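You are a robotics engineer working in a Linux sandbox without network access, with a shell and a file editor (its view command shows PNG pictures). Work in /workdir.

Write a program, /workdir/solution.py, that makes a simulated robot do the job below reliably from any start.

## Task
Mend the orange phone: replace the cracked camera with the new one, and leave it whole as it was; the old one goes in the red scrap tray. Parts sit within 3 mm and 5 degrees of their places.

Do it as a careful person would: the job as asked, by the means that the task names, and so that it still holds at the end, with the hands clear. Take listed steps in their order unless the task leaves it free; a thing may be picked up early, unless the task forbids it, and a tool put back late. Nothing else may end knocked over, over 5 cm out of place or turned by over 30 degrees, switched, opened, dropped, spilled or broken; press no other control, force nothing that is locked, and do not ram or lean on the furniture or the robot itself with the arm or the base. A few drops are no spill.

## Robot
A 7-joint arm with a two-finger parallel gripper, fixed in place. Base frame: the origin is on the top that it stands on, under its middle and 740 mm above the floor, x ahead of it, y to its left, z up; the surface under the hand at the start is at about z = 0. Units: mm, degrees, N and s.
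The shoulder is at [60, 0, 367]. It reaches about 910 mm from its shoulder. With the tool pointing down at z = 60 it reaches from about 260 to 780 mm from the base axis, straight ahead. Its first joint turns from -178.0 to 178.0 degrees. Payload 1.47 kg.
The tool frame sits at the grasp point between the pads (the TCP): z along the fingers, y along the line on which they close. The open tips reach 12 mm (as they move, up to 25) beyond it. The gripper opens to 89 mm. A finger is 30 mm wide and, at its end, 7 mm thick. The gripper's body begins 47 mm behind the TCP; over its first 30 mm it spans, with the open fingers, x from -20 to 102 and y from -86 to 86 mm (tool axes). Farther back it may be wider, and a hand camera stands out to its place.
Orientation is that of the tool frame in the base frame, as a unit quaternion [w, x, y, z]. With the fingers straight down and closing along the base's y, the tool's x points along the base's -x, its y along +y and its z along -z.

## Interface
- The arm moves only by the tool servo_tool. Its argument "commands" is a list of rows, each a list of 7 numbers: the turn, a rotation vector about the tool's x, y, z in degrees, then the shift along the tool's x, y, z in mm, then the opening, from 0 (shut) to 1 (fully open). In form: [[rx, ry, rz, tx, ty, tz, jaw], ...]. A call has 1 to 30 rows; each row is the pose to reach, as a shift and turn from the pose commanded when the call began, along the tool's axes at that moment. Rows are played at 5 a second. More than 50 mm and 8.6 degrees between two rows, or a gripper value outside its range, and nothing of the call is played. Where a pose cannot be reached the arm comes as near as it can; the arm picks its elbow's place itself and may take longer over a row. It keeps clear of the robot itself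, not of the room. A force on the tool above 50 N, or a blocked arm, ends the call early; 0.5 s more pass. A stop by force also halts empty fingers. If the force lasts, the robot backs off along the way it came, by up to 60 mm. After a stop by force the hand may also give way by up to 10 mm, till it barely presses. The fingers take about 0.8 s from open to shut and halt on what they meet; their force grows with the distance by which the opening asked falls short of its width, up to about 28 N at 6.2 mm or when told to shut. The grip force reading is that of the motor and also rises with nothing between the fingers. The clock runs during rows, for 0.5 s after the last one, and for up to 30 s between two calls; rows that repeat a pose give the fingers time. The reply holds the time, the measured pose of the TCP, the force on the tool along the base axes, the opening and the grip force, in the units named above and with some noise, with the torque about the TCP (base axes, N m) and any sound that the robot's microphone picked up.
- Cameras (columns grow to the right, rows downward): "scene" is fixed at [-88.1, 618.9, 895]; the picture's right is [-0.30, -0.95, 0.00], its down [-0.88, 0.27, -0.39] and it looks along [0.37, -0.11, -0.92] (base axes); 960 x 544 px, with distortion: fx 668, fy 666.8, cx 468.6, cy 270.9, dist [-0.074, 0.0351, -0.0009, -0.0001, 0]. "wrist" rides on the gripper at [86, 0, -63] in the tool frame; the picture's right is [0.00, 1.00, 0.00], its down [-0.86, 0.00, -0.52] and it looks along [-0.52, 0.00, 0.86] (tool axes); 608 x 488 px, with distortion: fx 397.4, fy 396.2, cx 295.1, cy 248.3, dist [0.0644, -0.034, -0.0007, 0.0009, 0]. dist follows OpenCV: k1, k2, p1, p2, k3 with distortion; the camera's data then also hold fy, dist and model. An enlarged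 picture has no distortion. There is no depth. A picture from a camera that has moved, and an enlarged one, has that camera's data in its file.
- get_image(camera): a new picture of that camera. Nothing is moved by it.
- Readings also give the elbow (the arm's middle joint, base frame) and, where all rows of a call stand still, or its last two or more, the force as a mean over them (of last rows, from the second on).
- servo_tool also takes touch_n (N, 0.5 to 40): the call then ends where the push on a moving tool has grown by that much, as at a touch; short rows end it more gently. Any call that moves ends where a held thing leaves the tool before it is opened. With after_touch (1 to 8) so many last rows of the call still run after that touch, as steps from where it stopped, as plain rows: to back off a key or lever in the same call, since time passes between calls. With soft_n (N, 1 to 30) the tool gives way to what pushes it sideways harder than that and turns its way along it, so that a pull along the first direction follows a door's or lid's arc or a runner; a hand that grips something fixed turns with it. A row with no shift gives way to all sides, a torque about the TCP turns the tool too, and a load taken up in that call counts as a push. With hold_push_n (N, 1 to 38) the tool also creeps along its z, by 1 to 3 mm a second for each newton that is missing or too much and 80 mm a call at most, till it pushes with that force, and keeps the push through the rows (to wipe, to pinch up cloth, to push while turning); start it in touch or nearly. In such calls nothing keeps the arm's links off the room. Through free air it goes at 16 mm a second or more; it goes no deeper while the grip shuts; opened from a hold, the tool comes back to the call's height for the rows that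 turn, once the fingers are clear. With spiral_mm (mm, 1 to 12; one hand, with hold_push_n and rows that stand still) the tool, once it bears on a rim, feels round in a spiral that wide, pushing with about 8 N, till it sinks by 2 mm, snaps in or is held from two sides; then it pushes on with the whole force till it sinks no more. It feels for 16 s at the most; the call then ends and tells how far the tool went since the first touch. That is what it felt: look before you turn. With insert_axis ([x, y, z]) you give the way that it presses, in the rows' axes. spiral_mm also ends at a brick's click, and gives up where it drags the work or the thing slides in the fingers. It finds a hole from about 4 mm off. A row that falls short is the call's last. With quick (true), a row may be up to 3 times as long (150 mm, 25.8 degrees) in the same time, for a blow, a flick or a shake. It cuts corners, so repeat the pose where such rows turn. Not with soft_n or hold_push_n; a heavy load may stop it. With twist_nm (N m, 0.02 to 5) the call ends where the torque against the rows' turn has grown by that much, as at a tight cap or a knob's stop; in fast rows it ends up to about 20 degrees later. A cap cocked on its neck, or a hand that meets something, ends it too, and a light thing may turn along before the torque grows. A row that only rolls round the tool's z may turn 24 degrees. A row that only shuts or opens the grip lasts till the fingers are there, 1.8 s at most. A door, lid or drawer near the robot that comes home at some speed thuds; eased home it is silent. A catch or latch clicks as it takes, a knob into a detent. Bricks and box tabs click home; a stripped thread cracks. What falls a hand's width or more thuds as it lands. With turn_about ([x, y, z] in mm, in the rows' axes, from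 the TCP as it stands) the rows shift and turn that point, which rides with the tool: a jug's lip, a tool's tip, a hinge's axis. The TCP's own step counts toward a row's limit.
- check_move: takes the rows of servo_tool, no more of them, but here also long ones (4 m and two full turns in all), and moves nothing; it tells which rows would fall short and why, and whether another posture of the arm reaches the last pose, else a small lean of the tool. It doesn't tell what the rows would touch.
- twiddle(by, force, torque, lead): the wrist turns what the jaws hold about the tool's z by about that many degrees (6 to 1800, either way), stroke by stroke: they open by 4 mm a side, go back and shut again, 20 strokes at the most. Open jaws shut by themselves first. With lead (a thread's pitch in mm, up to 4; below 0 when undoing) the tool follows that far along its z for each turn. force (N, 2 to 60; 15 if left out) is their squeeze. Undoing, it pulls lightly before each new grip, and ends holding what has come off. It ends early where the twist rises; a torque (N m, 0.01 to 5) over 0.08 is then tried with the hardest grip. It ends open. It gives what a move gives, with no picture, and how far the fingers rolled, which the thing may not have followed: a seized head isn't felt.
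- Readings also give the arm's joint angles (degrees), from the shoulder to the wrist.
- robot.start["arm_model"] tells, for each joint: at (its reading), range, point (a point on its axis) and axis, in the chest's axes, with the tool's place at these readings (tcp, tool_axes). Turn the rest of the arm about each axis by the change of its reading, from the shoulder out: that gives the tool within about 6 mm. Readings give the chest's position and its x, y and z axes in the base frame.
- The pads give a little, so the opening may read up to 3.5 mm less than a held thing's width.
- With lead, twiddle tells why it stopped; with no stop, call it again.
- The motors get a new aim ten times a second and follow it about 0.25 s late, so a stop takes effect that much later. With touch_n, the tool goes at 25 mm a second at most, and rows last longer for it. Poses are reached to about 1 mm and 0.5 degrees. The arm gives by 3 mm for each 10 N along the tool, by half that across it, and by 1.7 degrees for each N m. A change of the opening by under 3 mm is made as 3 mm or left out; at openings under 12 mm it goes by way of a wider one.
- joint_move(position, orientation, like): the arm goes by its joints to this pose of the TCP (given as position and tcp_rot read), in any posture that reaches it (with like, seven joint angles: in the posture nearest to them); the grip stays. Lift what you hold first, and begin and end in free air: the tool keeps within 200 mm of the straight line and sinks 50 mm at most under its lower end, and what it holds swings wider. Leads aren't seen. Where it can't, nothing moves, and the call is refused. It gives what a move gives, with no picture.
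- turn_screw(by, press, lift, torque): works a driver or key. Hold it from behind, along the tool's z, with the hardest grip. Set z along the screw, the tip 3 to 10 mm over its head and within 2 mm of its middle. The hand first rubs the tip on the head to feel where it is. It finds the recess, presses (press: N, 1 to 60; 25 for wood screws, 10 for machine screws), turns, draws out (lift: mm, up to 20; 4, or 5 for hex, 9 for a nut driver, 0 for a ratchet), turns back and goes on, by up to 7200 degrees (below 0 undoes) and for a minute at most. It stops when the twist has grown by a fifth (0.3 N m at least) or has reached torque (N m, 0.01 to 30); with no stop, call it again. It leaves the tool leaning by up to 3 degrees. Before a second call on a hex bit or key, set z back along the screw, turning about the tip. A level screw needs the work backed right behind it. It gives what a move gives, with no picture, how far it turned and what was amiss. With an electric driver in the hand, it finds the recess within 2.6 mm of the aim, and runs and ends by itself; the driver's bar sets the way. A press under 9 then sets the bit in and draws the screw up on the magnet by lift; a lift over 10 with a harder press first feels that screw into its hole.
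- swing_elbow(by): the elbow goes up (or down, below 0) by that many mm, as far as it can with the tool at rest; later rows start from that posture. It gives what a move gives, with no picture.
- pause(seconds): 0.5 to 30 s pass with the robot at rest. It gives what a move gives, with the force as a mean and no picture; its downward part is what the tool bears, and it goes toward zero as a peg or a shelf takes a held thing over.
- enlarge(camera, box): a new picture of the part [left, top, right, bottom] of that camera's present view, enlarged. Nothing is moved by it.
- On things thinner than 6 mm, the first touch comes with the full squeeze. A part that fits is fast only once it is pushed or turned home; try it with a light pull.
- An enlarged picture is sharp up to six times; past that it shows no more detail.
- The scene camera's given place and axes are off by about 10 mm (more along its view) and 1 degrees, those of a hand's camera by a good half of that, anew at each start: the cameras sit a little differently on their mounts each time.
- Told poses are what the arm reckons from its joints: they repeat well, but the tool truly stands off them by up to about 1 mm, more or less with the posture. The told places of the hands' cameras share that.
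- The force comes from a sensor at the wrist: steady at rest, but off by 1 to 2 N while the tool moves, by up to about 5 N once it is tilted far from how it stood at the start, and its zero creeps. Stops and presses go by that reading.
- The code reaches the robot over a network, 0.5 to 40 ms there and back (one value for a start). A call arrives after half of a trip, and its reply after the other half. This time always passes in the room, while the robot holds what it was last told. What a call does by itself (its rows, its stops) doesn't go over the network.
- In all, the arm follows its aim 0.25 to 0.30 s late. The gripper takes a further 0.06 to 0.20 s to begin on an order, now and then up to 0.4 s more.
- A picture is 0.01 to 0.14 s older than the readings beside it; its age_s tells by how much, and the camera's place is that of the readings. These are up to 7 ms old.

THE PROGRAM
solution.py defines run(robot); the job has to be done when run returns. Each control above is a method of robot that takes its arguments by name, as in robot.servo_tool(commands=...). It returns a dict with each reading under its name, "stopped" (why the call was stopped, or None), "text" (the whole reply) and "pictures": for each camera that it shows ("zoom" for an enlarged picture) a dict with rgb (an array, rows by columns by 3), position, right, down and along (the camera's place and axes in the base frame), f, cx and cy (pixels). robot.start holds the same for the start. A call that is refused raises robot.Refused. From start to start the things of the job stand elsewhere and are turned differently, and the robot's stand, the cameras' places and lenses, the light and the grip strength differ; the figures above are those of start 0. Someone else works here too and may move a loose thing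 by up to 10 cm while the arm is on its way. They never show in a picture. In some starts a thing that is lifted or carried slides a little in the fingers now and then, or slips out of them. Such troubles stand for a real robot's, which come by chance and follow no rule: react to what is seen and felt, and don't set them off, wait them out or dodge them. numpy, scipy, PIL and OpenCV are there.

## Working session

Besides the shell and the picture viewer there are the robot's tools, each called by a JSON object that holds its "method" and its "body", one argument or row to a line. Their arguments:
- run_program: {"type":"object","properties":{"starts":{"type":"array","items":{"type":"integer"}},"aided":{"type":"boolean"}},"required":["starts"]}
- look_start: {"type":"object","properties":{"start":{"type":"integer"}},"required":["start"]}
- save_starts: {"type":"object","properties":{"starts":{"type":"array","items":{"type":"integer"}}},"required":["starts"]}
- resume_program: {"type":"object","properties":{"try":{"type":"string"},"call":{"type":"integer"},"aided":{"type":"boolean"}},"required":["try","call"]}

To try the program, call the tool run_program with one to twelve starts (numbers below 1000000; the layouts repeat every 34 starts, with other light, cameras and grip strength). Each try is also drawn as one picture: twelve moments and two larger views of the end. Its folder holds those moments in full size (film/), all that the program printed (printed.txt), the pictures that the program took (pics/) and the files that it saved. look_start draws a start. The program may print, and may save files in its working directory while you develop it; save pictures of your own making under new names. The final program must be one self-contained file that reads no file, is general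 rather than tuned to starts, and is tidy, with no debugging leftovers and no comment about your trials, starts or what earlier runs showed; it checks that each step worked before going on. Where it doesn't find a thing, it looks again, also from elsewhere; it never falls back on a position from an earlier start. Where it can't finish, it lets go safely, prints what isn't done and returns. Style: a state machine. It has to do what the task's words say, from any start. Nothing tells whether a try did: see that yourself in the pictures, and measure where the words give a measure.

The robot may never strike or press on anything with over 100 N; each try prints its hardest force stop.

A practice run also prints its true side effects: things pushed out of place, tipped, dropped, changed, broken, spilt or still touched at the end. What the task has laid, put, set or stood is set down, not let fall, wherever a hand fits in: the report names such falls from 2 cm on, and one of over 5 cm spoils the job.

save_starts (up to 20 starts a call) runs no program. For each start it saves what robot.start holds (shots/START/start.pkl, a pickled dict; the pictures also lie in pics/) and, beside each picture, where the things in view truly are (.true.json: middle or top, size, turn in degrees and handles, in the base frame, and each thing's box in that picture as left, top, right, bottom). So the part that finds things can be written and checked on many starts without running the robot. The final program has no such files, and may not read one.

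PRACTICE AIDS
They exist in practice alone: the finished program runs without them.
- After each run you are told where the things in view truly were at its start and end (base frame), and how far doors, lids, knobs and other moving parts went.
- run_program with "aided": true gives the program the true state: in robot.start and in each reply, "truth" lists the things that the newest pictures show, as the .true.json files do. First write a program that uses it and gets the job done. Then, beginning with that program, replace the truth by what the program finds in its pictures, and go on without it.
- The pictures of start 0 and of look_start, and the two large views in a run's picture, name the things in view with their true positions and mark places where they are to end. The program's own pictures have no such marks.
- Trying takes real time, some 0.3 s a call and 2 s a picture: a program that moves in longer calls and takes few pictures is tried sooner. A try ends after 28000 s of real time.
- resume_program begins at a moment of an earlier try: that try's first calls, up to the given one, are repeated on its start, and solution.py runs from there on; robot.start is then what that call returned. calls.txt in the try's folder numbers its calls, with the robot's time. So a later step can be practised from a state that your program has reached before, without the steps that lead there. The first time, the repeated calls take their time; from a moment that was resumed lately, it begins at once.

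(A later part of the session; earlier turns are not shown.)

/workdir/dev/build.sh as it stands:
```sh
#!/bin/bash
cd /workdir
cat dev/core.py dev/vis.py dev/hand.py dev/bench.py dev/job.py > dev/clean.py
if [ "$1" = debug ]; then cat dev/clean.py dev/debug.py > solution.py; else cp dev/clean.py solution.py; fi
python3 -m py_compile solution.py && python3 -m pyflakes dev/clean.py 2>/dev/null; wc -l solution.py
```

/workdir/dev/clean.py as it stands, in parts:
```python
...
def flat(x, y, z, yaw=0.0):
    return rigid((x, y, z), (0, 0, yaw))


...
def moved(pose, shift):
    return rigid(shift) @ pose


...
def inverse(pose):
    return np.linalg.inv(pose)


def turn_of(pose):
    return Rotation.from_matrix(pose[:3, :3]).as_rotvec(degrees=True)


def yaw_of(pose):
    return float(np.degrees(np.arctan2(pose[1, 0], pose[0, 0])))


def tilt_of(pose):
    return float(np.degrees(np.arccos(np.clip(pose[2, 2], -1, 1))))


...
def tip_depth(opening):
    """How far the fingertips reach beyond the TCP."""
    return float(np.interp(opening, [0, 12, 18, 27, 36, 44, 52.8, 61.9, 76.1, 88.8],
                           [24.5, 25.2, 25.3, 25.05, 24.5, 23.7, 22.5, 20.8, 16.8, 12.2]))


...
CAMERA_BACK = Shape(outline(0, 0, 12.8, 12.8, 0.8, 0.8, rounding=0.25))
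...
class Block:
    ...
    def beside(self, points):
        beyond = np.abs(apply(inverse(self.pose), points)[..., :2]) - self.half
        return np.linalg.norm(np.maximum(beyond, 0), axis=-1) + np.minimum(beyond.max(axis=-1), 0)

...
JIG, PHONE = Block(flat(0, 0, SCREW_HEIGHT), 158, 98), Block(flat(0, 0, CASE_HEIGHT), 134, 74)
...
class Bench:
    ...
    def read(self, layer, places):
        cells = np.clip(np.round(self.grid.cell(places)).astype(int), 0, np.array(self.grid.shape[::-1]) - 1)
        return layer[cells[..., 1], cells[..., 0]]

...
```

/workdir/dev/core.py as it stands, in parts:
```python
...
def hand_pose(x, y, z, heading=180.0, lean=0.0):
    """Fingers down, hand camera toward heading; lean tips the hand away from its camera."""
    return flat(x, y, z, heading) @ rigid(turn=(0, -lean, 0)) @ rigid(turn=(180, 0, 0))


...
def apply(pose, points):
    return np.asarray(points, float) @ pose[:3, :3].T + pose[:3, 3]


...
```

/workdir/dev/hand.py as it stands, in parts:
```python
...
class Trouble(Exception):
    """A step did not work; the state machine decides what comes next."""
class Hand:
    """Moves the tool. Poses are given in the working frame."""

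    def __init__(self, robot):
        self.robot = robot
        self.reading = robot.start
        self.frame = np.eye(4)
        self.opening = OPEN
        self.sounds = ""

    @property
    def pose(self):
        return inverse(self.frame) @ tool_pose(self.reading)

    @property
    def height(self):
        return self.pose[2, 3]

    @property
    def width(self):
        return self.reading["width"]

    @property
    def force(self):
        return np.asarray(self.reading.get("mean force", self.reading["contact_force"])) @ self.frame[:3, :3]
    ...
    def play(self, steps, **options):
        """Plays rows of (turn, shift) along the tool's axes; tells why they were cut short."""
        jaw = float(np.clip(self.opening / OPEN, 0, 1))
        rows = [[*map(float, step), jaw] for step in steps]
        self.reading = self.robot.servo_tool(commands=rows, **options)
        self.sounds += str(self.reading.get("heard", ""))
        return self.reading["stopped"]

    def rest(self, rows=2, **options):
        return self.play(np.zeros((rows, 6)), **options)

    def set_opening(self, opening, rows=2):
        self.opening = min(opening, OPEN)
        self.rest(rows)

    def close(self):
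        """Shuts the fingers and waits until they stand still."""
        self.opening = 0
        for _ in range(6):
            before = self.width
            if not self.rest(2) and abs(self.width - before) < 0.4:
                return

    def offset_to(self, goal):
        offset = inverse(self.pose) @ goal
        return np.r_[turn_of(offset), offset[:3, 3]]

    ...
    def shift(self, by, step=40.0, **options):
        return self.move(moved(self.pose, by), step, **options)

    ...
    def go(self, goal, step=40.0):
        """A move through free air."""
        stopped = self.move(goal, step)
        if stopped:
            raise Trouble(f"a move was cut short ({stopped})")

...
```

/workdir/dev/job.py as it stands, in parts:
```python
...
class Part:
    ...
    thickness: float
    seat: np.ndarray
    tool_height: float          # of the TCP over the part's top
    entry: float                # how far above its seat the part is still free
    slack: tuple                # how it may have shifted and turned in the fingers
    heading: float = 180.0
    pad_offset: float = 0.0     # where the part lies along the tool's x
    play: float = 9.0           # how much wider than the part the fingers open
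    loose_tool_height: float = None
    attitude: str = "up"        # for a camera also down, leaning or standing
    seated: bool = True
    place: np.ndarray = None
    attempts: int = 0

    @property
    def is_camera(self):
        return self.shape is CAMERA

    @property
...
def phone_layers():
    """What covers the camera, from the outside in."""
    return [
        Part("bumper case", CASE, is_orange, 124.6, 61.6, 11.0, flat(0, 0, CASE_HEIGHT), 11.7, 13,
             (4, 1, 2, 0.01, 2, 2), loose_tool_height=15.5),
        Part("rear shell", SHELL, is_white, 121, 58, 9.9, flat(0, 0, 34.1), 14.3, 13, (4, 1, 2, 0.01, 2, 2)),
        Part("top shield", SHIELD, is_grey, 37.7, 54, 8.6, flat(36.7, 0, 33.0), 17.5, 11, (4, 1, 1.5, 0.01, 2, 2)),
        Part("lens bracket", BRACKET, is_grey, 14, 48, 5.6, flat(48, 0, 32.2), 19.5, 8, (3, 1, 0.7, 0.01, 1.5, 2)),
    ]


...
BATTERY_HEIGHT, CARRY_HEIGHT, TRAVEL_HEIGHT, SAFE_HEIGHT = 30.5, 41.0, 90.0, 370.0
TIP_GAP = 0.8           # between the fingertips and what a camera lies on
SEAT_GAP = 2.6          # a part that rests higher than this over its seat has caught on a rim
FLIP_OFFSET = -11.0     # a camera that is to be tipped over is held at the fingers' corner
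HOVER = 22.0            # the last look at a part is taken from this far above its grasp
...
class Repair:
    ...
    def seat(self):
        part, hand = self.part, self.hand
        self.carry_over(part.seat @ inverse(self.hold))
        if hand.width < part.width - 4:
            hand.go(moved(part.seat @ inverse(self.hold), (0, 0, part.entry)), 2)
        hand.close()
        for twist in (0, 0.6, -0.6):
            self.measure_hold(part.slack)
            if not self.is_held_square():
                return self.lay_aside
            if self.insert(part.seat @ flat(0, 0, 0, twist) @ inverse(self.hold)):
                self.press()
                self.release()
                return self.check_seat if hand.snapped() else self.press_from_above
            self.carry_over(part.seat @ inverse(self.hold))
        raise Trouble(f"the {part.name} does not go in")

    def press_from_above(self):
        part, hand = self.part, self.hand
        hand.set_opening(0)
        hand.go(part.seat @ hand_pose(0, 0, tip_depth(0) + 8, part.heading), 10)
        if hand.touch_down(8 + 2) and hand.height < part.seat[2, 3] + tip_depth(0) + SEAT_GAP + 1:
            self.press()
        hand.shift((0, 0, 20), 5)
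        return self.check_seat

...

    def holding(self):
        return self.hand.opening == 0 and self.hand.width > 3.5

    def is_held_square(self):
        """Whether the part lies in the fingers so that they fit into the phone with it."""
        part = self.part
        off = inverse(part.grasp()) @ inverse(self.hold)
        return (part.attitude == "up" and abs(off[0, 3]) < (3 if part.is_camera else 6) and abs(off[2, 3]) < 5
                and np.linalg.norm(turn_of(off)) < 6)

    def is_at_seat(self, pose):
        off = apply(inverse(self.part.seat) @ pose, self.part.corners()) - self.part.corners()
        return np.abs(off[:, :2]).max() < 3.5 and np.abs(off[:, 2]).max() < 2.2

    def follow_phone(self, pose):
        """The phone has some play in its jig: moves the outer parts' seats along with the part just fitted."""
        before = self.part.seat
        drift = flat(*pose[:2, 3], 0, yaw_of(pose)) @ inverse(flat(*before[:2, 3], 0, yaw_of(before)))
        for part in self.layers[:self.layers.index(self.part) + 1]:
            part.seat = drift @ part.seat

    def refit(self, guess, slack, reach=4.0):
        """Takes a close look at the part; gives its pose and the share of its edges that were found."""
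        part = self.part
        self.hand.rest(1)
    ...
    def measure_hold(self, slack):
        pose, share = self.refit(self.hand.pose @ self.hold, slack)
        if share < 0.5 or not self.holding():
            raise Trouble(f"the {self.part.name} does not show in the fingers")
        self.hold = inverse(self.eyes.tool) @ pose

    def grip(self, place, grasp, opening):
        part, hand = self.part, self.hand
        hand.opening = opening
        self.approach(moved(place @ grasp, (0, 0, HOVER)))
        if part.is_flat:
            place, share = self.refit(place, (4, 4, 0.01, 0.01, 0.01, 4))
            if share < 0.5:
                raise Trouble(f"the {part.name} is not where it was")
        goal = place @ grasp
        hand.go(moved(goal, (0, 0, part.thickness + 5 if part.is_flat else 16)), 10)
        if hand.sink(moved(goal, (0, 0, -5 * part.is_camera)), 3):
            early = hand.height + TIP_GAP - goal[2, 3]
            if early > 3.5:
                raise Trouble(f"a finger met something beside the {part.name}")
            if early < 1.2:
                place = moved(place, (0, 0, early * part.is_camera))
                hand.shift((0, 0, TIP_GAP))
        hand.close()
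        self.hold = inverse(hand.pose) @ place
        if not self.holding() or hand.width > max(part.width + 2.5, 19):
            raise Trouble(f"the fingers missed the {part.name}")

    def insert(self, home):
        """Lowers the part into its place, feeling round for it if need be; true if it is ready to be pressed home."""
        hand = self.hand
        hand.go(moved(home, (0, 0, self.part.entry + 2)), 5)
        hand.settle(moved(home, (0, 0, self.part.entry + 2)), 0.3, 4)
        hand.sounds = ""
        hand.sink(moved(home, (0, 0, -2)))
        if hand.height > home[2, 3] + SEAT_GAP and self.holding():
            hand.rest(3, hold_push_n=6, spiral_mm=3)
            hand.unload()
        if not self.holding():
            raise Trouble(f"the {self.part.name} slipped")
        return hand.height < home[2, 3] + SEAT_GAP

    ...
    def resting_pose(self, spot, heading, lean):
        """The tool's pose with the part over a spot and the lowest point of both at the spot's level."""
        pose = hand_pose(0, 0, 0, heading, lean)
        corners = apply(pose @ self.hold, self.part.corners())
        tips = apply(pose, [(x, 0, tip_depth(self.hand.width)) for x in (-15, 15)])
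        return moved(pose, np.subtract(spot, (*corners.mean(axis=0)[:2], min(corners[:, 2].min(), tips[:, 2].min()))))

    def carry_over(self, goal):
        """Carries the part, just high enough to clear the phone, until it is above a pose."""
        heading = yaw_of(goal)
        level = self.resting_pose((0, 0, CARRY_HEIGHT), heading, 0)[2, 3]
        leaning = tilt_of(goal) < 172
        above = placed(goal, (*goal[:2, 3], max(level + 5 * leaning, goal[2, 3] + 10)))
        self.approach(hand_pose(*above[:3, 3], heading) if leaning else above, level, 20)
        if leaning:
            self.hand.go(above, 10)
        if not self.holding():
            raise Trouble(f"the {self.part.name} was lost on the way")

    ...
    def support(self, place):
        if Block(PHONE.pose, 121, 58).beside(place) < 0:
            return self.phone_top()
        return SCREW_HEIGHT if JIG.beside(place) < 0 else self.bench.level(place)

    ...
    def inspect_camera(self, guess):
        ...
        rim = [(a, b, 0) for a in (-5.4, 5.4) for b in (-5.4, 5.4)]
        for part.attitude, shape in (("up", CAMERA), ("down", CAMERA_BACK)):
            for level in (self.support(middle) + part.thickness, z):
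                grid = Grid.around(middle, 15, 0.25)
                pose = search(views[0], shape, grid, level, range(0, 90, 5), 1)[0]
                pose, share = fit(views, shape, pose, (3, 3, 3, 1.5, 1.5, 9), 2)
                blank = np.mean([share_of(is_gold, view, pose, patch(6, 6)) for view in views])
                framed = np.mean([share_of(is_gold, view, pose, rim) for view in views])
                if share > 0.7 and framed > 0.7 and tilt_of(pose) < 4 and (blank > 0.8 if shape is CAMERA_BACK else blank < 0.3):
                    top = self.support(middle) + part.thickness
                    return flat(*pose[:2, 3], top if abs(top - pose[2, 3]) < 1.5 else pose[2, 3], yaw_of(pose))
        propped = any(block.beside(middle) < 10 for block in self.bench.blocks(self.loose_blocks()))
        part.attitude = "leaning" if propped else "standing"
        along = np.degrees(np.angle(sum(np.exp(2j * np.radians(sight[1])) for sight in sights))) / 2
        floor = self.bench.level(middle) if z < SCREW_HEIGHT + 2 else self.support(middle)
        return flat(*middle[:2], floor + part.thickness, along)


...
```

```bash
cd /workdir; python3 - <<'EOF'
import re
def sub(f,a,b,n=1):
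    s=open(f).read(); assert s.count(a)>=1,(f,a); 
    if n==1: assert s.count(a)==1,(f,a,s.count(a))
    open(f,'w').write(s.replace(a,b))
H='dev/hand.py'; J='dev/job.py'
sub(H,'''    def close(self):
        """Shuts the fingers and waits until they stand still."""
        self.opening = 0
''','''    def close(self, opening):
        """Closes the fingers and waits until they stand still."""
        self.opening = opening
''')
sub(J,'''    loose_tool_height: float = None
''','''    loose_tool_height: float = None
    squeeze: float = 0.0        # the opening asked in a grip: a soft part is not squeezed flat
''')
sub(J,"loose_tool_height=15.5)","loose_tool_height=12.7, squeeze=44)")
sub(J,'''    @property
    def face(self):''','''    @property
    def seat_gap(self):
        """A part that rests higher than this over its seat has caught on a rim."""
        return 2.2 + self.entry / 10

    @property
    def face(self):''')
sub(J,"SEAT_GAP = 2.6          # a part that rests higher than this over its seat has caught on a rim\n","")
sub(J,"tip_depth(0) + SEAT_GAP + 1","tip_depth(0) + part.seat_gap + 1")
sub(J,"home[2, 3] + SEAT_GAP","home[2, 3] + self.part.seat_gap",0)
sub(J,'''        if hand.width < part.width - 4:
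            hand.go(moved(part.seat @ inverse(self.hold), (0, 0, part.entry)), 2)
        hand.close()
''','''        if self.is_squashed():
            self.let_spring_back()
''')
sub(J,'''    def holding(self):
        return self.hand.opening == 0 and self.hand.width > 3.5
''','''    def holding(self):
        """The fingers' width tells, save with a squashed part, which has to be seen."""
        part, hand = self.part, self.hand
        if self.hold is None or hand.opening != part.squeeze:
            return False
        if not self.is_squashed():
            return hand.width > 3.5
        expected = hand.pose @ self.hold
        pose, share = self.refit(expected, part.slack)
        return share > 0.5 and abs(pose[2, 3] - expected[2, 3]) < 4 and tilt_of(pose) < 5

    def is_squashed(self):
        return self.part.squeeze > 0 and self.hand.width < self.part.width - 4

    def let_spring_back(self):
        """The rubber case takes its shape again close above the phone; it is lowered slowly while it does."""
        part, hand = self.part, self.hand
        depth = tip_depth(hand.width)
        hand.go(moved(part.seat @ inverse(self.hold), (0, 0, part.entry + 2)), 1)
        hand.close(part.squeeze)
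        self.hold = moved(self.hold, (0, 0, tip_depth(hand.width) - depth))
        if self.is_squashed():
            raise Trouble(f"the {part.name} has lost its shape")
''')
sub(J,'''        return (part.attitude == "up" and abs(off[0, 3]) < (3 if part.is_camera else 6) and abs(off[2, 3]) < 5
                and np.linalg.norm(turn_of(off)) < 6)''','''        along, deep = (3, 1.3) if part.is_camera else (6, 5)
        return (part.attitude == "up" and abs(off[0, 3]) < along and abs(off[2, 3]) < deep
                and np.linalg.norm(turn_of(off)) < 6)''')
sub(J,'''        if share < 0.5 or not self.holding():
            raise Trouble(f"the {self.part.name} does not show in the fingers")
        self.hold = inverse(self.eyes.tool) @ pose
''','''        hold = inverse(self.eyes.tool) @ pose
        if share < 0.5 or not self.holding():
            raise Trouble(f"the {self.part.name} does not show in the fingers")
        self.hold = hold
''')
sub(J,'''            if early < 1.2:
                place = moved(place, (0, 0, early * part.is_camera))
                hand.shift((0, 0, TIP_GAP))
        hand.close()
''','''            if early < 1.2:
                hand.shift((0, 0, TIP_GAP))
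                if part.is_camera and early > (-1.2 if JIG.beside(place[:3, 3]) < 15 else -3):
                    place = moved(place, (0, 0, early))
        hand.close(part.squeeze)
''')
sub(J,"level = self.resting_pose((0, 0, CARRY_HEIGHT), heading, 0)[2, 3]","level = self.resting_pose((0, 0, CARRY_HEIGHT + 11 * self.is_squashed()), heading, 0)[2, 3]")
sub(J,'''                if share > 0.7 and framed > 0.7 and tilt_of(pose) < 4 and (blank > 0.8 if shape is CAMERA_BACK else blank < 0.3):
                    top = self.support(middle) + part.thickness
                    return flat(*pose[:2, 3], top if abs(top - pose[2, 3]) < 1.5 else pose[2, 3], yaw_of(pose))
''','''                faced = blank > 0.8 if shape is CAMERA_BACK else blank < 0.3
                if share > 0.7 and framed > 0.7 and tilt_of(pose) < 4 and faced:
                    top = self.support(middle) + part.thickness
                    known = abs(top - pose[2, 3]) < 1.5 and PHONE.beside(middle) > 0
                    return flat(*pose[:2, 3], top if known else pose[2, 3], yaw_of(pose))
''')
EOF
grep -n "holding()" dev/job.py; dev/build.sh debug
```

```text
200:            if self.holding() and not self.part.seated:
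204:                    if self.holding():
232:        part.seated = not (self.holding() or hand.heard("pop"))
233:        if not self.holding():
249:        if not self.holding():
415:        if share < 0.5 or not self.holding():
439:        if not self.holding() or hand.width > max(part.width + 2.5, 19):
449:        if hand.height > home[2, 3] + self.part.seat_gap and self.holding():
452:        if not self.holding():
490:        if not self.holding():
498:        if not (met and self.holding()):
1572 solution.py
```

{"method": "run_program", "body": {
  "starts": [0,2,3,4,5,6],
  "aided": true
}}

```text
start 0: the program ran to its end; ended at 608 s after 470 calls; force stops 0; side effects: mend case is still touched; picture: runs/043_start0/film.png
truly, at the start (base frame, mm): opened chassis middle [220.0, 520.0, 23.0], turned -90.0 degrees; rear shell middle [220.0, 520.0, 30.0], turned -90.0 degrees; new camera middle [312.0, 568.0, 2.0], turned 46.0 degrees; bumper case middle [220.0, 520.0, 31.0], turned -90.0 degrees; red scrap tray top [275.0, 665.0, 4.0], turned -90.0 degrees; round cell middle [185.0, 130.0, 35.0], turned -90.0 degrees; round cell middle [237.0, 130.0, 35.0], turned -40.0 degrees
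truly, at the end (base frame, mm): opened chassis middle [220.0, 520.0, 23.0], turned -90.0 degrees; rear shell middle [220.0, 520.0, 30.0], turned -90.0 degrees; bumper case middle [211.0, 401.0, 8.0], turned -90.0 degrees; cracked camera middle [266.0, 648.0, 6.0], turned -90.0 degrees; red scrap tray top [275.0, 665.0, 4.0], turned -90.0 degrees; round cell middle [185.0, 130.0, 35.0], turned -90.0 degrees; scrap tray middle [275.0, 665.0, 8.0], turned -90.0 degrees; repair leaflet middle [481.0, 493.0, 133.0], turned -79.0 degrees; round cell middle [185.0, 88.0, 35.0], turned 10.0 degrees; round cell middle [185.0, 46.0, 35.0], turned 110.0 degrees; round cell middle [185.0, 4.0, 35.0], turned -150.0 degrees
415 pick_up the fingers missed the bumper case
442 pick_up the fingers missed the bumper case
470 pick_up the fingers missed the bumper case
debug stop
calls 470 t 608.0 real 488

start 2: the program ran to its end; ended at 554 s after 425 calls; force stops 0; side effects: none; picture: runs/043_start2/film.png
truly, at the start (base frame, mm): opened chassis middle [488.0, 106.0, 23.0], turned -135.0 degrees; rear shell middle [488.0, 106.0, 30.0], turned -135.0 degrees; new camera middle [438.0, 228.0, 2.0], turned -2.0 degrees; bumper case middle [488.0, 106.0, 31.0], turned -135.0 degrees; red scrap tray top [629.0, 170.0, 4.0], turned -135.0 degrees; contact plate middle [274.0, -245.0, 19.0], turned -133.0 degrees; round cell middle [224.0, -182.0, 35.0], turned -85.0 degrees; round cell middle [194.0, -211.0, 35.0], turned 15.0 degrees; round cell middle [187.0, -145.0, 35.0], turned -135.0 degrees; round cell middle [158.0, -175.0, 35.0], turned -35.0 degrees; repair leaflet middle [719.0, -24.0, 133.0], turned -135.0 degrees; round cell middle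 [165.0, -241.0, 35.0], turned 115.0 degrees; round cell middle [128.0, -204.0, 35.0], turned 65.0 degrees; charger board middle [192.0, -327.0, 19.0], turned -137.0 degrees; round cell middle [135.0, -271.0, 35.0], turned -145.0 degrees; round cell middle [98.0, -234.0, 35.0], turned 165.0 degrees
truly, at the end (base frame, mm): rear shell middle [488.0, 106.0, 30.0], turned -135.0 degrees; bumper case middle [488.0, 106.0, 31.0], turned -135.0 degrees; cracked camera middle [624.0, 174.0, 6.0], turned -135.0 degrees; red scrap tray top [630.0, 170.0, 4.0], turned -135.0 degrees; scrap tray middle [630.0, 170.0, 8.0], turned -135.0 degrees; repair leaflet middle [719.0, -24.0, 133.0], turned -135.0 degrees; round cell middle [224.0, -182.0, 35.0], turned -85.0 degrees; round cell middle [187.0, -145.0, 35.0], turned -135.0 degrees
calls 425 t 554.2 real 466

start 3: the program ran to its end; ended at 341 s after 253 calls; force stops 0; side effects: none; picture: runs/043_start3/film.png
truly, at the start (base frame, mm): opened chassis middle [488.0, 106.0, 23.0], turned -135.0 degrees; rear shell middle [488.0, 106.0, 30.0], turned -135.0 degrees; new camera middle [436.0, 2.0, 4.0], turned -103.0 degrees; bumper case middle [488.0, 106.0, 31.0], turned -135.0 degrees; red scrap tray top [594.0, 18.0, 4.0], turned -123.0 degrees; repair leaflet middle [685.0, -119.0, 133.0], turned -135.0 degrees; scrap tray middle [594.0, 18.0, 8.0], turned -123.0 degrees
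truly, at the end (base frame, mm): opened chassis middle [488.0, 106.0, 23.0], turned -135.0 degrees; customer board middle [514.0, 80.0, 26.0], turned -135.0 degrees; lower board middle [454.0, 140.0, 26.0], turned -135.0 degrees; fitted battery middle [480.0, 113.0, 28.0], turned -135.0 degrees; lens bracket middle [476.0, -37.0, 5.0], turned -135.0 degrees; top shield middle [404.0, 187.0, 5.0], turned -135.0 degrees; speaker box middle [454.0, 140.0, 29.0], turned -135.0 degrees; rear shell middle [588.0, 154.0, 5.0], turned -135.0 degrees; new camera middle [486.0, 46.0, 14.0], turned -139.0 degrees; second camera middle [522.0, 71.0, 29.0], turned -135.0 degrees; third camera middle [512.0, 61.0, 29.0], turned -135.0 degrees; chip can middle [514.0, 96.0, 29.0], turned -135.0 degrees; sim reader middle [498.0, 79.0, 29.0], turned -135.0 degrees; scrap tray middle [594.0, 18.0, 8.0], turned -123.0 degrees; repair leaflet middle [685.0, -119.0, 133.0], turned -135.0 degrees
200 seat a move was cut short (stopped in row 8: the held thing left the tool; the commanded pose is now the measured one)
227 pick_up the fingers missed the new camera
253 pick_up the fingers missed the new camera
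debug stop
calls 253 t 340.5 real 268

start 4: the program ran to its end; ended at 566 s after 435 calls; force stops 0; side effects: mend case is still touched; picture: runs/043_start4/film.png
truly, at the start (base frame, mm): opened chassis middle [520.0, -220.0, 23.0], turned -180.0 degrees; rear shell middle [520.0, -220.0, 30.0], turned -180.0 degrees; new camera middle [542.0, -55.0, 2.0], turned -163.0 degrees; bumper case middle [520.0, -220.0, 31.0], turned -180.0 degrees; red scrap tray top [638.0, -73.0, 4.0], turned -86.0 degrees; contact plate middle [120.0, -317.0, 19.0], turned -178.0 degrees; round cell middle [130.0, -237.0, 35.0], turned -130.0 degrees; round cell middle [88.0, -237.0, 35.0], turned -30.0 degrees; round cell middle [130.0, -185.0, 35.0], turned 180.0 degrees; round cell middle [46.0, -237.0, 35.0], turned 70.0 degrees; charger board middle [5.0, -317.0, 19.0], turned 178.0 degrees; round cell middle [88.0, -185.0, 35.0], turned -80.0 degrees; round cell middle [4.0, -237.0, 35.0], turned 170.0 degrees; round cell middle [46.0, -185.0, 35.0], turned 20.0 degrees; power bank leaflet middle [-95.0, -519.0, 133.0], turned 180.0 degrees; round cell middle [4.0, -185.0, 35.0], turned 120.0 degrees
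truly, at the end (base frame, mm): opened chassis middle [520.0, -220.0, 23.0], turned -180.0 degrees; rear shell middle [520.0, -220.0, 30.0], turned -180.0 degrees; bumper case middle [403.0, -210.0, 8.0], turned -180.0 degrees; cracked camera middle [631.0, -72.0, 6.0], turned -180.0 degrees; red scrap tray top [638.0, -73.0, 4.0], turned -86.0 degrees; scrap tray middle [638.0, -73.0, 8.0], turned -86.0 degrees; round cell middle [130.0, -185.0, 35.0], turned 180.0 degrees; round cell middle [88.0, -185.0, 35.0], turned -80.0 degrees; repair leaflet middle [579.0, -487.0, 133.0], turned -180.0 degrees; round cell middle [46.0, -185.0, 35.0], turned 20.0 degrees; round cell middle [4.0, -185.0, 35.0], turned 120.0 degrees
381 pick_up the fingers missed the bumper case
408 pick_up the fingers missed the bumper case
435 pick_up the fingers missed the bumper case
debug stop
calls 435 t 565.5 real 461

start 5: the program ran to its end; ended at 545 s after 419 calls; force stops 0; side effects: mend case is still touched; picture: runs/043_start5/film.png
truly, at the start (base frame, mm): opened chassis middle [559.0, 177.0, 23.0], turned -135.0 degrees; rear shell middle [559.0, 177.0, 30.0], turned -135.0 degrees; new camera middle [632.0, 242.0, 2.0], turned -48.0 degrees; bumper case middle [559.0, 177.0, 31.0], turned -135.0 degrees; red scrap tray top [463.0, 298.0, 4.0], turned -66.0 degrees; scrap tray middle [463.0, 298.0, 8.0], turned -66.0 degrees
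truly, at the end (base frame, mm): opened chassis middle [559.0, 177.0, 23.0], turned -135.0 degrees; rear shell middle [559.0, 177.0, 30.0], turned -135.0 degrees; bumper case middle [467.0, 100.0, 8.0], turned -135.0 degrees; cracked camera middle [456.0, 296.0, 6.0], turned -135.0 degrees; red scrap tray top [463.0, 298.0, 4.0], turned -66.0 degrees; scrap tray middle [463.0, 298.0, 8.0], turned -66.0 degrees; repair leaflet middle [679.0, -106.0, 133.0], turned -134.0 degrees; contact plate middle [344.0, -175.0, 19.0], turned -133.0 degrees; round cell middle [199.0, -134.0, 35.0], turned 65.0 degrees; round cell middle [169.0, -163.0, 35.0], turned 165.0 degrees; round cell middle [206.0, -200.0, 35.0], turned -145.0 degrees; charger board middle [263.0, -256.0, 19.0], turned -137.0 degrees
135 lay_aside a move was cut short (stopped in row 12: the held thing left the tool; the commanded pose is now the measured one)
391 pick_up the fingers missed the bumper case
419 pick_up the fingers missed the bumper case
debug stop
calls 419 t 544.9 real 452

start 6: the program ran to its end; ended at 467 s after 359 calls; force stops 1, the hardest at 1042 N; side effects: none; picture: runs/043_start6/film.png
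truly, at the start (base frame, mm): opened chassis middle [520.0, -220.0, 23.0], turned -180.0 degrees; rear shell middle [520.0, -220.0, 30.0], turned -180.0 degrees; new camera middle [631.0, -77.0, 2.0], turned -33.0 degrees; bumper case middle [520.0, -220.0, 31.0], turned -180.0 degrees; red scrap tray top [666.0, -249.0, 4.0], turned 163.0 degrees; contact plate middle [120.0, -317.0, 19.0], turned -178.0 degrees; round cell middle [130.0, -237.0, 35.0], turned -130.0 degrees; round cell middle [88.0, -237.0, 35.0], turned -30.0 degrees; round cell middle [130.0, -185.0, 35.0], turned 180.0 degrees; round cell middle [46.0, -237.0, 35.0], turned 70.0 degrees; round cell middle [88.0, -185.0, 35.0], turned -80.0 degrees; charger board middle [5.0, -317.0, 19.0], turned 178.0 degrees; round cell middle [4.0, -237.0, 35.0], turned 170.0 degrees; round cell middle [46.0, -185.0, 35.0], turned 20.0 degrees; round cell middle [4.0, -185.0, 35.0], turned 120.0 degrees; power bank leaflet middle [-95.0, -519.0, 133.0], turned 180.0 degrees
truly, at the end (base frame, mm): opened chassis middle [520.0, -220.0, 23.0], turned 180.0 degrees; customer board middle [520.0, -257.0, 26.0], turned 180.0 degrees; lower board middle [520.0, -172.0, 26.0], turned 180.0 degrees; fitted battery middle [520.0, -209.0, 28.0], turned 180.0 degrees; lens bracket middle [520.0, -269.0, 30.0], turned -179.0 degrees; top shield middle [608.0, -315.0, 5.0], turned -93.0 degrees; speaker box middle [520.0, -172.0, 29.0], turned 180.0 degrees; rear shell middle [319.0, -211.0, 7.0], turned -180.0 degrees; new camera middle [535.0, -269.0, 29.0], turned 1.0 degrees; second camera middle [519.0, -269.0, 29.0], turned 180.0 degrees; third camera middle [506.0, -269.0, 29.0], turned 180.0 degrees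; chip can middle [532.0, -246.0, 29.0], turned 180.0 degrees; sim reader middle [508.0, -246.0, 29.0], turned 180.0 degrees; bumper case middle [400.0, -212.0, 8.0], turned 180.0 degrees; cracked camera middle [660.0, -257.0, 6.0], turned 180.0 degrees; red scrap tray top [666.0, -249.0, 4.0], turned 163.0 degrees
276 pick_up the fingers missed the top shield
320 fetch the top shield does not show
359 fetch the top shield does not show
debug stop
calls 359 t 466.6 real 386
```

```bash
cd /workdir; grep -A6 "^pick_up bumper" runs/043_start0/log.txt | head -12 | cut -c1-190; echo; echo == 6; grep -B8 -A28 "^pick_up top shield" runs/043_start6/log.txt | cut -c1-220
```

```text
pick_up bumper case call 401 t 529.3
    refit 404 [  -8.6 -119.1   13.    -0.    -0.     0. ] share 0.75 moved [-1.8  0.1  0.  -0.  -0.   0. ] truth [  -7.3 -118.7    8. ] top 13.0 yaw -0.1 tilt 0
    refit 415 [  -4.2 -119.1   13.    -0.     0.     0. ] share 0.14 moved [ 4.3 -0.   0.  -0.   0.  -0. ] truth [  -7.3 -118.7    8. ] top 13.0 yaw -0.1 tilt 0
!! 415 the fingers missed the bumper case
recover bumper case call 415 t 544.3
    refit 418 [  -4.2 -119.1   13.    -0.     0.    -0. ] share 0.14 moved [ 4.3 -0.   0.   0.   0.  -0. ] truth [  -7.3 -118.7    8. ] top 13.0 yaw -0.1 tilt 0
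    release 420 [  -8.6 -119.1   13.     0.     0.     0. ]
--
pick_up bumper case call 428 t 560.8
    refit 431 [  -9.  -119.3   13.    -0.    -0.    -0.1] share 0.76 moved [-1.7  0.2  0.  -0.  -0.   0. ] truth [  -7.3 -118.7    8. ] top 13.0 yaw -0.1 tilt 0
    refit 442 [  -4.  -119.2   13.    -0.    -0.1   -0. ] share 0.15 moved [ 5.   0.1 -0.  -0.  -0.1  0. ] truth [  -7.3 -118.7    8. ] top 13.0 yaw -0.1 tilt 0
!! 442 the fingers missed the bumper case

== 6
    insert 248 home [47.9 -0.3 51.1] -179.4 at [47.5  0.1 54.1] -179.3 True
     # 249 {'hold_push_n': 8, 'soft_n': 2} [47.3  0.9 51. ] F [-0.4  2.   6.4] w 48.1 snap 
    release 253 [47.   1.2 32.1  0.   0.  -0.4]
check_seat lens bracket call 253 t 339.1
    refit 256 [47.9  0.1 32.4 -0.  -2.4  0.5] share 0.90 moved [ 0.3  0.1  0.2  0.  -2.4  1.1] truth [49.6  0.8 30. ] top 33.0 yaw 0.9 tilt 0
    survey 261 tray [ 30.2 145.3  15.6  -0.    0.  -17. ]
fetch top shield call 261 t 346.9
    inspect_layer 264 [  90.5 -114.1   10.6    0.     0.    -0.1] -> [  90.8 -115.5   10.6    0.     0.     0.1] truth [  91.5 -115.2    7. ] top 11.0 yaw -0.1 tilt 0
pick_up top shield call 264 t 352.3
    refit 267 [  90.5 -115.5   10.6    0.     0.    -0. ] share 0.91 moved [-0.3  0.  -0.   0.   0.  -0.1] truth [  91.5 -115.2    7. ] top 11.0 yaw -0.1 tilt 0
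     # 274 {} [  83.3 -129.1   22.2] F [ 3.  -0.  12.4] w 56.4 thud stopped in row 1: the force on the tool passed its limit at 1042 N (the readings are from after the stop)
!! 276 the fingers missed the top shield
recover top shield call 276 t 365.4
    release 281 [  88.  -112.9   10.6    0.     0.     0.4]
    survey 286 tray [ 29.8 144.6  16.4   0.    0.  -16.7]
fetch top shield call 286 t 379.2
    inspect_layer 289 [  88.  -112.9   10.6    0.     0.     0.4] -> None truth [95.7 88.8  5. ] top 9.0 yaw 86.9 tilt 180
    inspect_layer 294 [35.  -7.4 35.9 -2.1  6.5 87.3] -> None truth [95.7 88.8  5. ] top 9.0 yaw 86.9 tilt 180
    inspect_layer 297 [  36.2    0.8   43.    14.2   10.9 -178.1] -> None truth [95.7 88.8  5. ] top 9.0 yaw 86.9 tilt 180
    inspect_layer 300 [  47.3   -8.2   10.1   -2.4   -8.3 -169.5] -> None truth [95.7 88.8  5. ] top 9.0 yaw 86.9 tilt 180
    inspect_layer 304 [96.3 88.  -4.2 -1.5  0.5 86.6] -> None truth [95.7 88.8  5. ] top 9.0 yaw 86.9 tilt 180
    inspect_layer 310 [  39.9   -3.8   33.7   -7.4   -9.3 -168.4] -> None truth [95.7 88.8  5. ] top 9.0 yaw 86.9 tilt 180
    inspect_layer 313 [ 34.7  -5.3  48.7  -4.4   4.8 178.8] -> None truth [95.7 88.8  5. ] top 9.0 yaw 86.9 tilt 180
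    inspect_layer 316 [  45.6   -0.4   15.6  -11.1   -1.4 -168. ] -> None truth [95.7 88.8  5. ] top 9.0 yaw 86.9 tilt 180
    inspect_layer 320 [95.5 82.9  2.4 -5.7  9.1 67.8] -> None truth [95.7 88.8  5. ] top 9.0 yaw 86.9 tilt 180
!! 320 the top shield does not show
recover top shield call 320 t 420.1
    survey 326 tray [ 30.1 145.6  15.6  -0.    0.  -16.9]
fetch top shield call 326 t 427.1
    inspect_layer 330 [  46.7   -8.    11.1   -5.6   -6.7 -168.7] -> None truth [95.7 88.8  5. ] top 9.0 yaw 86.9 tilt 180
    inspect_layer 334 [66.5 -7.6  1.3  4.5 -1.  -3.7] -> None truth [95.7 88.8  5. ] top 9.0 yaw 86.9 tilt 180
    inspect_layer 338 [ 46.9  -2.   13.3  -1.4  -8.3 166.8] -> None truth [95.7 88.8  5. ] top 9.0 yaw 86.9 tilt 180
    inspect_layer 342 [95.4 88.2 -2.9 -0.5  0.5 86.8] -> None truth [95.7 88.8  5. ] top 9.0 yaw 86.9 tilt 180
    inspect_layer 349 [  45.5   -0.4   15.4  -13.9   -1.8 -167. ] -> None truth [95.7 88.8  5. ] top 9.0 yaw 86.9 tilt 180
    inspect_layer 352 [-22.4  -4.3  40.8  -7.6  -3.4  -1.1] -> None truth [95.7 88.8  5. ] top 9.0 yaw 86.9 tilt 180
    inspect_layer 355 [ 34.7  -5.   47.8  -4.7   5.  178.4] -> None truth [95.7 88.8  5. ] top 9.0 yaw 86.9 tilt 180
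    inspect_layer 359 [67.4  5.8 -1.2 -5.4 -5.5 -5.1] -> None truth [95.7 88.8  5. ] top 9.0 yaw 86.9 tilt 180
```

```bash
cd /workdir; ls runs/043_start6/pics | grep png | sed -n 45,75p | tr '\n' ' '; sed -n 264,282p runs/043_start6/calls.txt | tr '\n' ';'; ls runs/043_start6 runs/043_start6/film; cat dev/mont.py; grep -n "top shield" runs/043_start6/log.txt | head; grep -A6 "^lay_aside top shield" runs/043_start6/log.txt | cut -c1-200
```

```text
210_wrist.png 212_wrist.png 216_zoom.png 219_zoom.png 223_zoom.png 237_zoom.png 250_zoom.png 257_wrist.png 259_wrist.png 264_zoom.png 267_zoom.png 280_zoom.png 295_zoom.png 298_wrist.png 300_wrist.png 303_zoom.png 306_zoom.png 325_wrist.png 327_wrist.png 330_zoom.png 332_wrist.png 335_zoom.png 338_zoom.png 342_zoom.png 346_zoom.png 349_wrist.png 352_zoom.png 355_zoom.png 358_zoom.png 363_zoom.png 367_wrist.png 264 352.3 s enlarge;265 354.6 s servo_tool;266 355.3 s servo_tool;267 355.3 s enlarge;268 356.1 s servo_tool;269 357.2 s servo_tool;270 358.3 s servo_tool;271 359.4 s servo_tool;272 360.7 s servo_tool;273 361.9 s servo_tool;274 363.0 s servo_tool;275 364.5 s servo_tool;276 365.4 s servo_tool;277 366.6 s servo_tool;278 367.9 s servo_tool;279 369.2 s servo_tool;280 371.1 s servo_tool;281 373.1 s servo_tool;282 374.6 s servo_tool;runs/043_start6:
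calls.txt
film
film.png
log.txt
pics
printed.txt
solution.py

runs/043_start6/film:
00_0s.png
01_19s.png
02_48s.png
03_70s.png
04_92s.png
05_115s.png
06_157s.png
07_198s.png
08_245s.png
09_305s.png
10_397s.png
11_467s.png
import sys
from PIL import Image, ImageDraw
out=sys.argv[1]; cols=int(sys.argv[2]); fs=sys.argv[3:]
ims=[Image.open(f).convert('RGB') for f in fs]
w=max(i.width for i in ims); h=max(i.height for i in ims)
rows=(len(ims)+cols-1)//cols
m=Image.new('RGB',(w*cols,h*rows))
for k,i in enumerate(ims):
    ImageDraw.Draw(i).text((3,3),'/'.join(fs[k].split('/')[-3:]),fill=(255,255,0))
    m.paste(i,((k%cols)*w,(k//cols)*h))
if m.width>2000: m=m.resize((2000,m.height*2000//m.width),Image.LANCZOS)
m.save(out)
25:pull_off top shield call 94 t 117.2
30:lay_aside top shield call 109 t 136.1
85:fetch top shield call 261 t 346.9
87:pick_up top shield call 264 t 352.3
90:!! 276 the fingers missed the top shield
91:recover top shield call 276 t 365.4
94:fetch top shield call 286 t 379.2
104:!! 320 the top shield does not show
105:recover top shield call 320 t 420.1
107:fetch top shield call 326 t 427.1
lay_aside top shield call 109 t 136.1
     # 112 {'touch_n': 3} [  90.7 -114.4   28.7] F [-0.2 -0.4  0.6] w 54.0  stopped in row 10: touch
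    release 114 [  90.5 -114.1   10.6    0.     0.    -0.1]
    survey 119 tray [ 29.1 143.2  16.3   0.    0.  -16.9]
pull_off lens bracket call 119 t 152.9
    refit 123 [47.9  0.1 32.2  0.  -0.  -0.3] share 0.84 moved [-0.1  0.1  0.   0.  -0.  -0.3] truth [48.6  0.8 30. ] top 33.0 yaw -0.1 tilt 0
    grip 130 tool [48.4  0.8 52.1] head 180 w 48.1 hold [ 0.6 -0.8 19.9]
```

```bash
cd /workdir; P=runs/043_start6/pics; python3 dev/mont.py /tmp/m.png 2 $P/303_zoom.png $P/306_zoom.png $P/300_wrist.png $P/330_zoom.png
```

```text
(no output)
```

View /tmp/m.png

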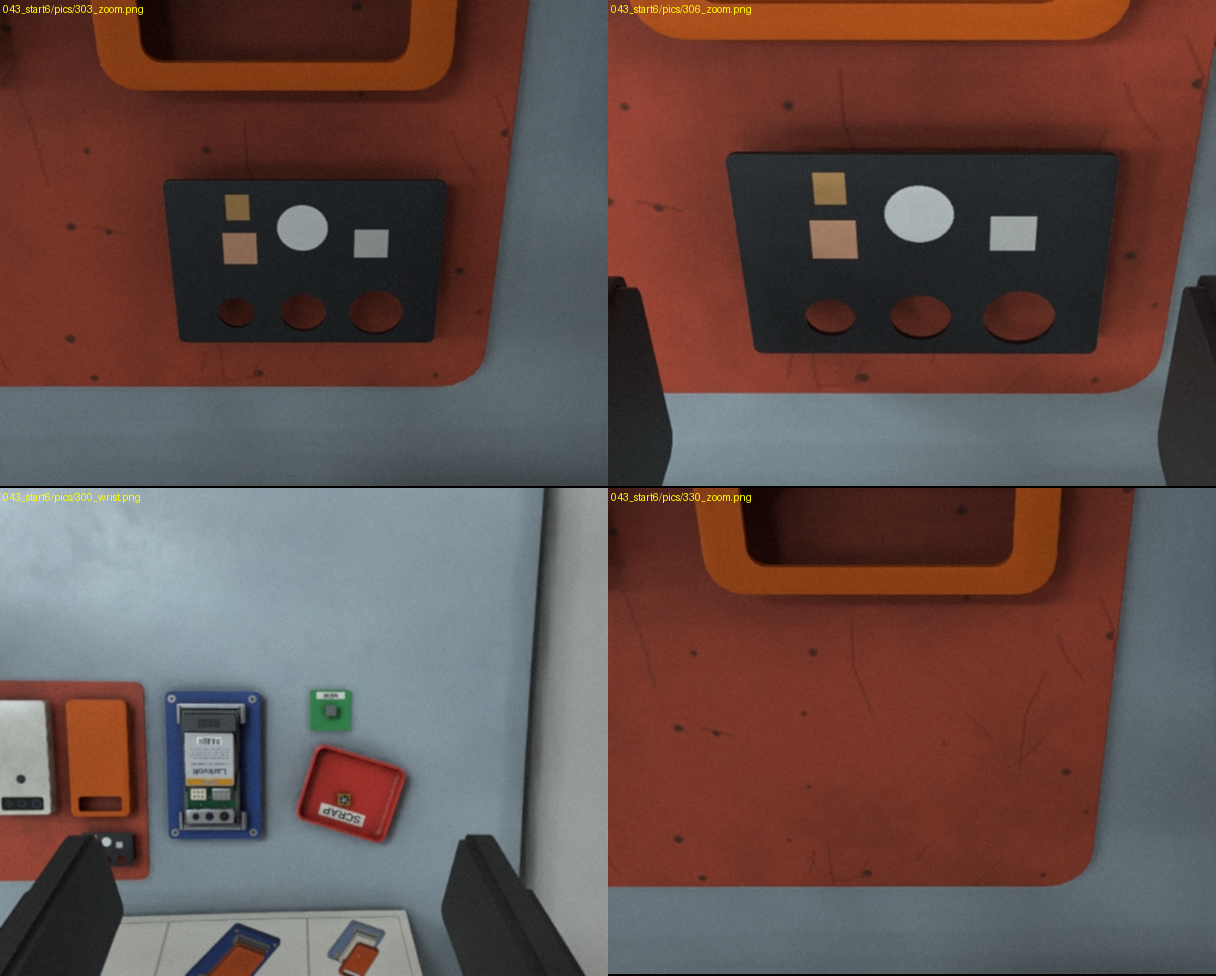

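```bash
cd /workdir; cat > dev/e5.py <<'EOF'

np.set_printoptions(suppress=True,linewidth=170,precision=1)
def run(robot):
    h=Hand(robot); h.frame=flat(520,-220,0,270); h.opening=63
    print(h.pose[:3,3],h.width,h.force)
    def part():
        r=robot.get_image(camera='wrist'); t=[t for t in r['truth'] if t['name']=='top shield']
        return (apply(inverse(h.frame),t[0]['centre']),t[0]['tilt']) if t else None
    for k in range(8):
        h.opening=0; log=[]
        for j in range(3):
            s=h.rest(2); log.append('%s w%.1f g%.1f F%s %s'%(h.pose[:3,3],h.width,h.reading['gripper_force'],h.force,(s or '')[:70]))
        print(k,*(log if k==0 or s else log[-1:]),part())
        if abs(h.width-54)>1: break
        h.set_opening(63,3)
EOF
cat dev/core.py dev/vis.py dev/hand.py dev/e5.py > solution.py
```

```text
(no output)
```

{"method": "resume_program", "body": {
  "try": "043_start6",
  "call": 272,
  "aided": true
}}

```text
start 6: the program ran to its end; ended at 400 s after 40 calls; force stops 0; side effects: none; picture: runs/044_start6/film.png
truly, at the start (base frame, mm): opened chassis middle [520.0, -220.0, 23.0], turned -180.0 degrees; rear shell middle [520.0, -220.0, 30.0], turned -180.0 degrees; new camera middle [631.0, -77.0, 2.0], turned -33.0 degrees; bumper case middle [520.0, -220.0, 31.0], turned -180.0 degrees; red scrap tray top [666.0, -249.0, 4.0], turned 163.0 degrees; contact plate middle [120.0, -317.0, 19.0], turned -178.0 degrees; round cell middle [130.0, -237.0, 35.0], turned -130.0 degrees; round cell middle [88.0, -237.0, 35.0], turned -30.0 degrees; round cell middle [130.0, -185.0, 35.0], turned 180.0 degrees; round cell middle [46.0, -237.0, 35.0], turned 70.0 degrees; round cell middle [88.0, -185.0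, 35.0], turned -80.0 degrees; charger board middle [5.0, -317.0, 19.0], turned 178.0 degrees; round cell middle [4.0, -237.0, 35.0], turned 170.0 degrees; round cell middle [46.0, -185.0, 35.0], turned 20.0 degrees; round cell middle [4.0, -185.0, 35.0], turned 120.0 degrees; power bank leaflet middle [-95.0, -519.0, 133.0], turned 180.0 degrees
truly, at the end (base frame, mm): opened chassis middle [520.0, -220.0, 23.0], turned 180.0 degrees; customer board middle [520.0, -257.0, 26.0], turned -180.0 degrees; lower board middle [520.0, -172.0, 26.0], turned 180.0 degrees; fitted battery middle [520.0, -209.0, 28.0], turned 180.0 degrees; lens bracket middle [520.0, -269.0, 30.0], turned -179.0 degrees; top shield middle [404.0, -311.0, 7.0], turned -180.0 degrees; speaker box middle [520.0, -172.0, 29.0], turned 180.0 degrees; rear shell middle [319.0, -211.0, 7.0], turned -180.0 degrees; new camera middle [535.0, -269.0, 29.0], turned 1.0 degrees; second camera middle [519.0, -269.0, 29.0], turned -180.0 degrees; chip can middle [532.0, -246.0, 29.0], turned -180.0 degrees; sim reader middle [508.0, -246.0, 29.0], turned -180.0 degrees; bumper case middle [400.0, -212.0, 8.0], turned 180.0 degrees; cracked camera middle [660.0, -257.0, 6.0], turned 180.0 degrees; red scrap tray top [666.0, -249.0, 4.0], turned 163.0 degrees; repair leaflet middle [522.0, -484.0, 133.0], turned -179.0 degrees
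[  89.7 -116.1   29.1] 64.8 [-0.2  0.1 -0.1]
0 [  90.  -116.1   29.8] w54.0 g27.5 F[-0.1  0.1  0.1]  [  90.  -116.1   29.8] w54.0 g27.7 F[-0.1  0.1  0.1]  [  90.  -116.1   29.8] w54.0 g28.1 F[-0.1  0.   0.1]  (array([  91., -116.,    7.]), 0)
1 [  89.9 -116.1   29.7] w54.0 g27.0 F[-0.1  0.   0.1]  (array([  91., -116.,    7.]), 0)
2 [  89.9 -116.1   29.7] w54.0 g27.5 F[-0.  -0.   0.3]  (array([  91., -116.,    7.]), 0)
3 [  89.9 -116.1   29.6] w54.0 g27.5 F[-0.  -0.   0.2]  (array([  91., -116.,    7.]), 0)
4 [  89.9 -116.1   29.6] w54.0 g27.7 F[-0.1  0.   0.1]  (array([  91., -116.,    7.]), 0)
5 [  89.8 -116.1   29.4] w54.0 g28.3 F[-0.1  0.   0.1]  (array([  91., -116.,    7.]), 0)
6 [  89.8 -116.1   29.4] w54.0 g27.6 F[-0.1 -0.1  0.3]  (array([  91., -116.,    7.]), 0)
7 [  89.7 -116.1   29.3] w54.0 g28.2 F[-0.  -0.1  0.2]  (array([  91., -116.,    7.]), 0)
```

{"method": "resume_program", "body": {
  "try": "043_start6",
  "call": 273,
  "aided": true
}}

```text
start 6: the program ran to its end; ended at 365 s after 4 calls; force stops 1, the hardest at 1042 N; side effects: none; picture: runs/045_start6/film.png
truly, at the start (base frame, mm): opened chassis middle [520.0, -220.0, 23.0], turned -180.0 degrees; rear shell middle [520.0, -220.0, 30.0], turned -180.0 degrees; new camera middle [631.0, -77.0, 2.0], turned -33.0 degrees; bumper case middle [520.0, -220.0, 31.0], turned -180.0 degrees; red scrap tray top [666.0, -249.0, 4.0], turned 163.0 degrees; contact plate middle [120.0, -317.0, 19.0], turned -178.0 degrees; round cell middle [130.0, -237.0, 35.0], turned -130.0 degrees; round cell middle [88.0, -237.0, 35.0], turned -30.0 degrees; round cell middle [130.0, -185.0, 35.0], turned 180.0 degrees; round cell middle [46.0, -237.0, 35.0], turned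 70.0 degrees; round cell middle [88.0, -185.0, 35.0], turned -80.0 degrees; charger board middle [5.0, -317.0, 19.0], turned 178.0 degrees; round cell middle [4.0, -237.0, 35.0], turned 170.0 degrees; round cell middle [46.0, -185.0, 35.0], turned 20.0 degrees; round cell middle [4.0, -185.0, 35.0], turned 120.0 degrees; power bank leaflet middle [-95.0, -519.0, 133.0], turned 180.0 degrees
truly, at the end (base frame, mm): opened chassis middle [520.0, -220.0, 23.0], turned 180.0 degrees; customer board middle [520.0, -257.0, 26.0], turned 180.0 degrees; lower board middle [520.0, -172.0, 26.0], turned 180.0 degrees; fitted battery middle [520.0, -209.0, 28.0], turned 180.0 degrees; lens bracket middle [520.0, -269.0, 30.0], turned -179.0 degrees; top shield middle [608.0, -315.0, 5.0], turned -93.0 degrees; speaker box middle [520.0, -172.0, 29.0], turned 180.0 degrees; rear shell middle [319.0, -211.0, 7.0], turned -180.0 degrees; new camera middle [535.0, -269.0, 29.0], turned 1.0 degrees; second camera middle [519.0, -269.0, 29.0], turned 180.0 degrees; chip can middle [532.0, -246.0, 29.0], turned 180.0 degrees; sim reader middle [508.0, -246.0, 29.0], turned 180.0 degrees; bumper case middle [400.0, -212.0, 8.0], turned 180.0 degrees; cracked camera middle [660.0, -257.0, 6.0], turned 180.0 degrees; red scrap tray top [666.0, -249.0, 4.0], turned 163.0 degrees; repair leaflet middle [522.0, -484.0, 133.0], turned -179.0 degrees
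[  90.  -116.3   28.5] 64.8 [-0.2 -0.2  0.1]
0 [  82.7 -130.1   22.4] w56.4 g0.0 F[ 0.   3.  12.4] stopped in row 1: the force on the tool passed its limit at 1042 N (th [  84.  -136.3   26.8] w0.0 g21.8 F[-3.4 -7.  13.2]  [  84.  -136.3   26.8] w0.0 g22.4 F[ -4.2 -10.1  16.5]  (array([95., 88.,  5.]), 180)
```

```bash
cd /workdir; cat > dev/e5.py <<'EOF'

np.set_printoptions(suppress=True,linewidth=170,precision=1)
def run(robot):
    h=Hand(robot); h.frame=flat(520,-220,0,270); h.opening=63
    rng=np.random.default_rng(1); c=np.array([90.5,-115.5]); worst=0
    for k in range(200):
        h.opening=63
        goal=hand_pose(c[0]+rng.uniform(-1,1),-115.5+rng.uniform(-1.5,1.5),28.2+rng.uniform(-.5,.5),180+rng.uniform(-.4,.4))
        h.play([h.offset_to(goal)]*2); before=h.pose
        h.opening=0; s=h.rest(2); d=h.pose[:3,3]-before[:3,3]
        if s or abs(h.width-54)>.5 or np.abs(d).max()>1.5 or np.abs(h.force).max()>2:
            print(k,before[:3,3],d,h.width,h.force,(s or '')[:70])
            if abs(h.width-54)>1: break
        h.set_opening(63,1)
    print('done',k)
EOF
cat dev/core.py dev/vis.py dev/hand.py dev/e5.py > solution.py
```

```text
(no output)
```

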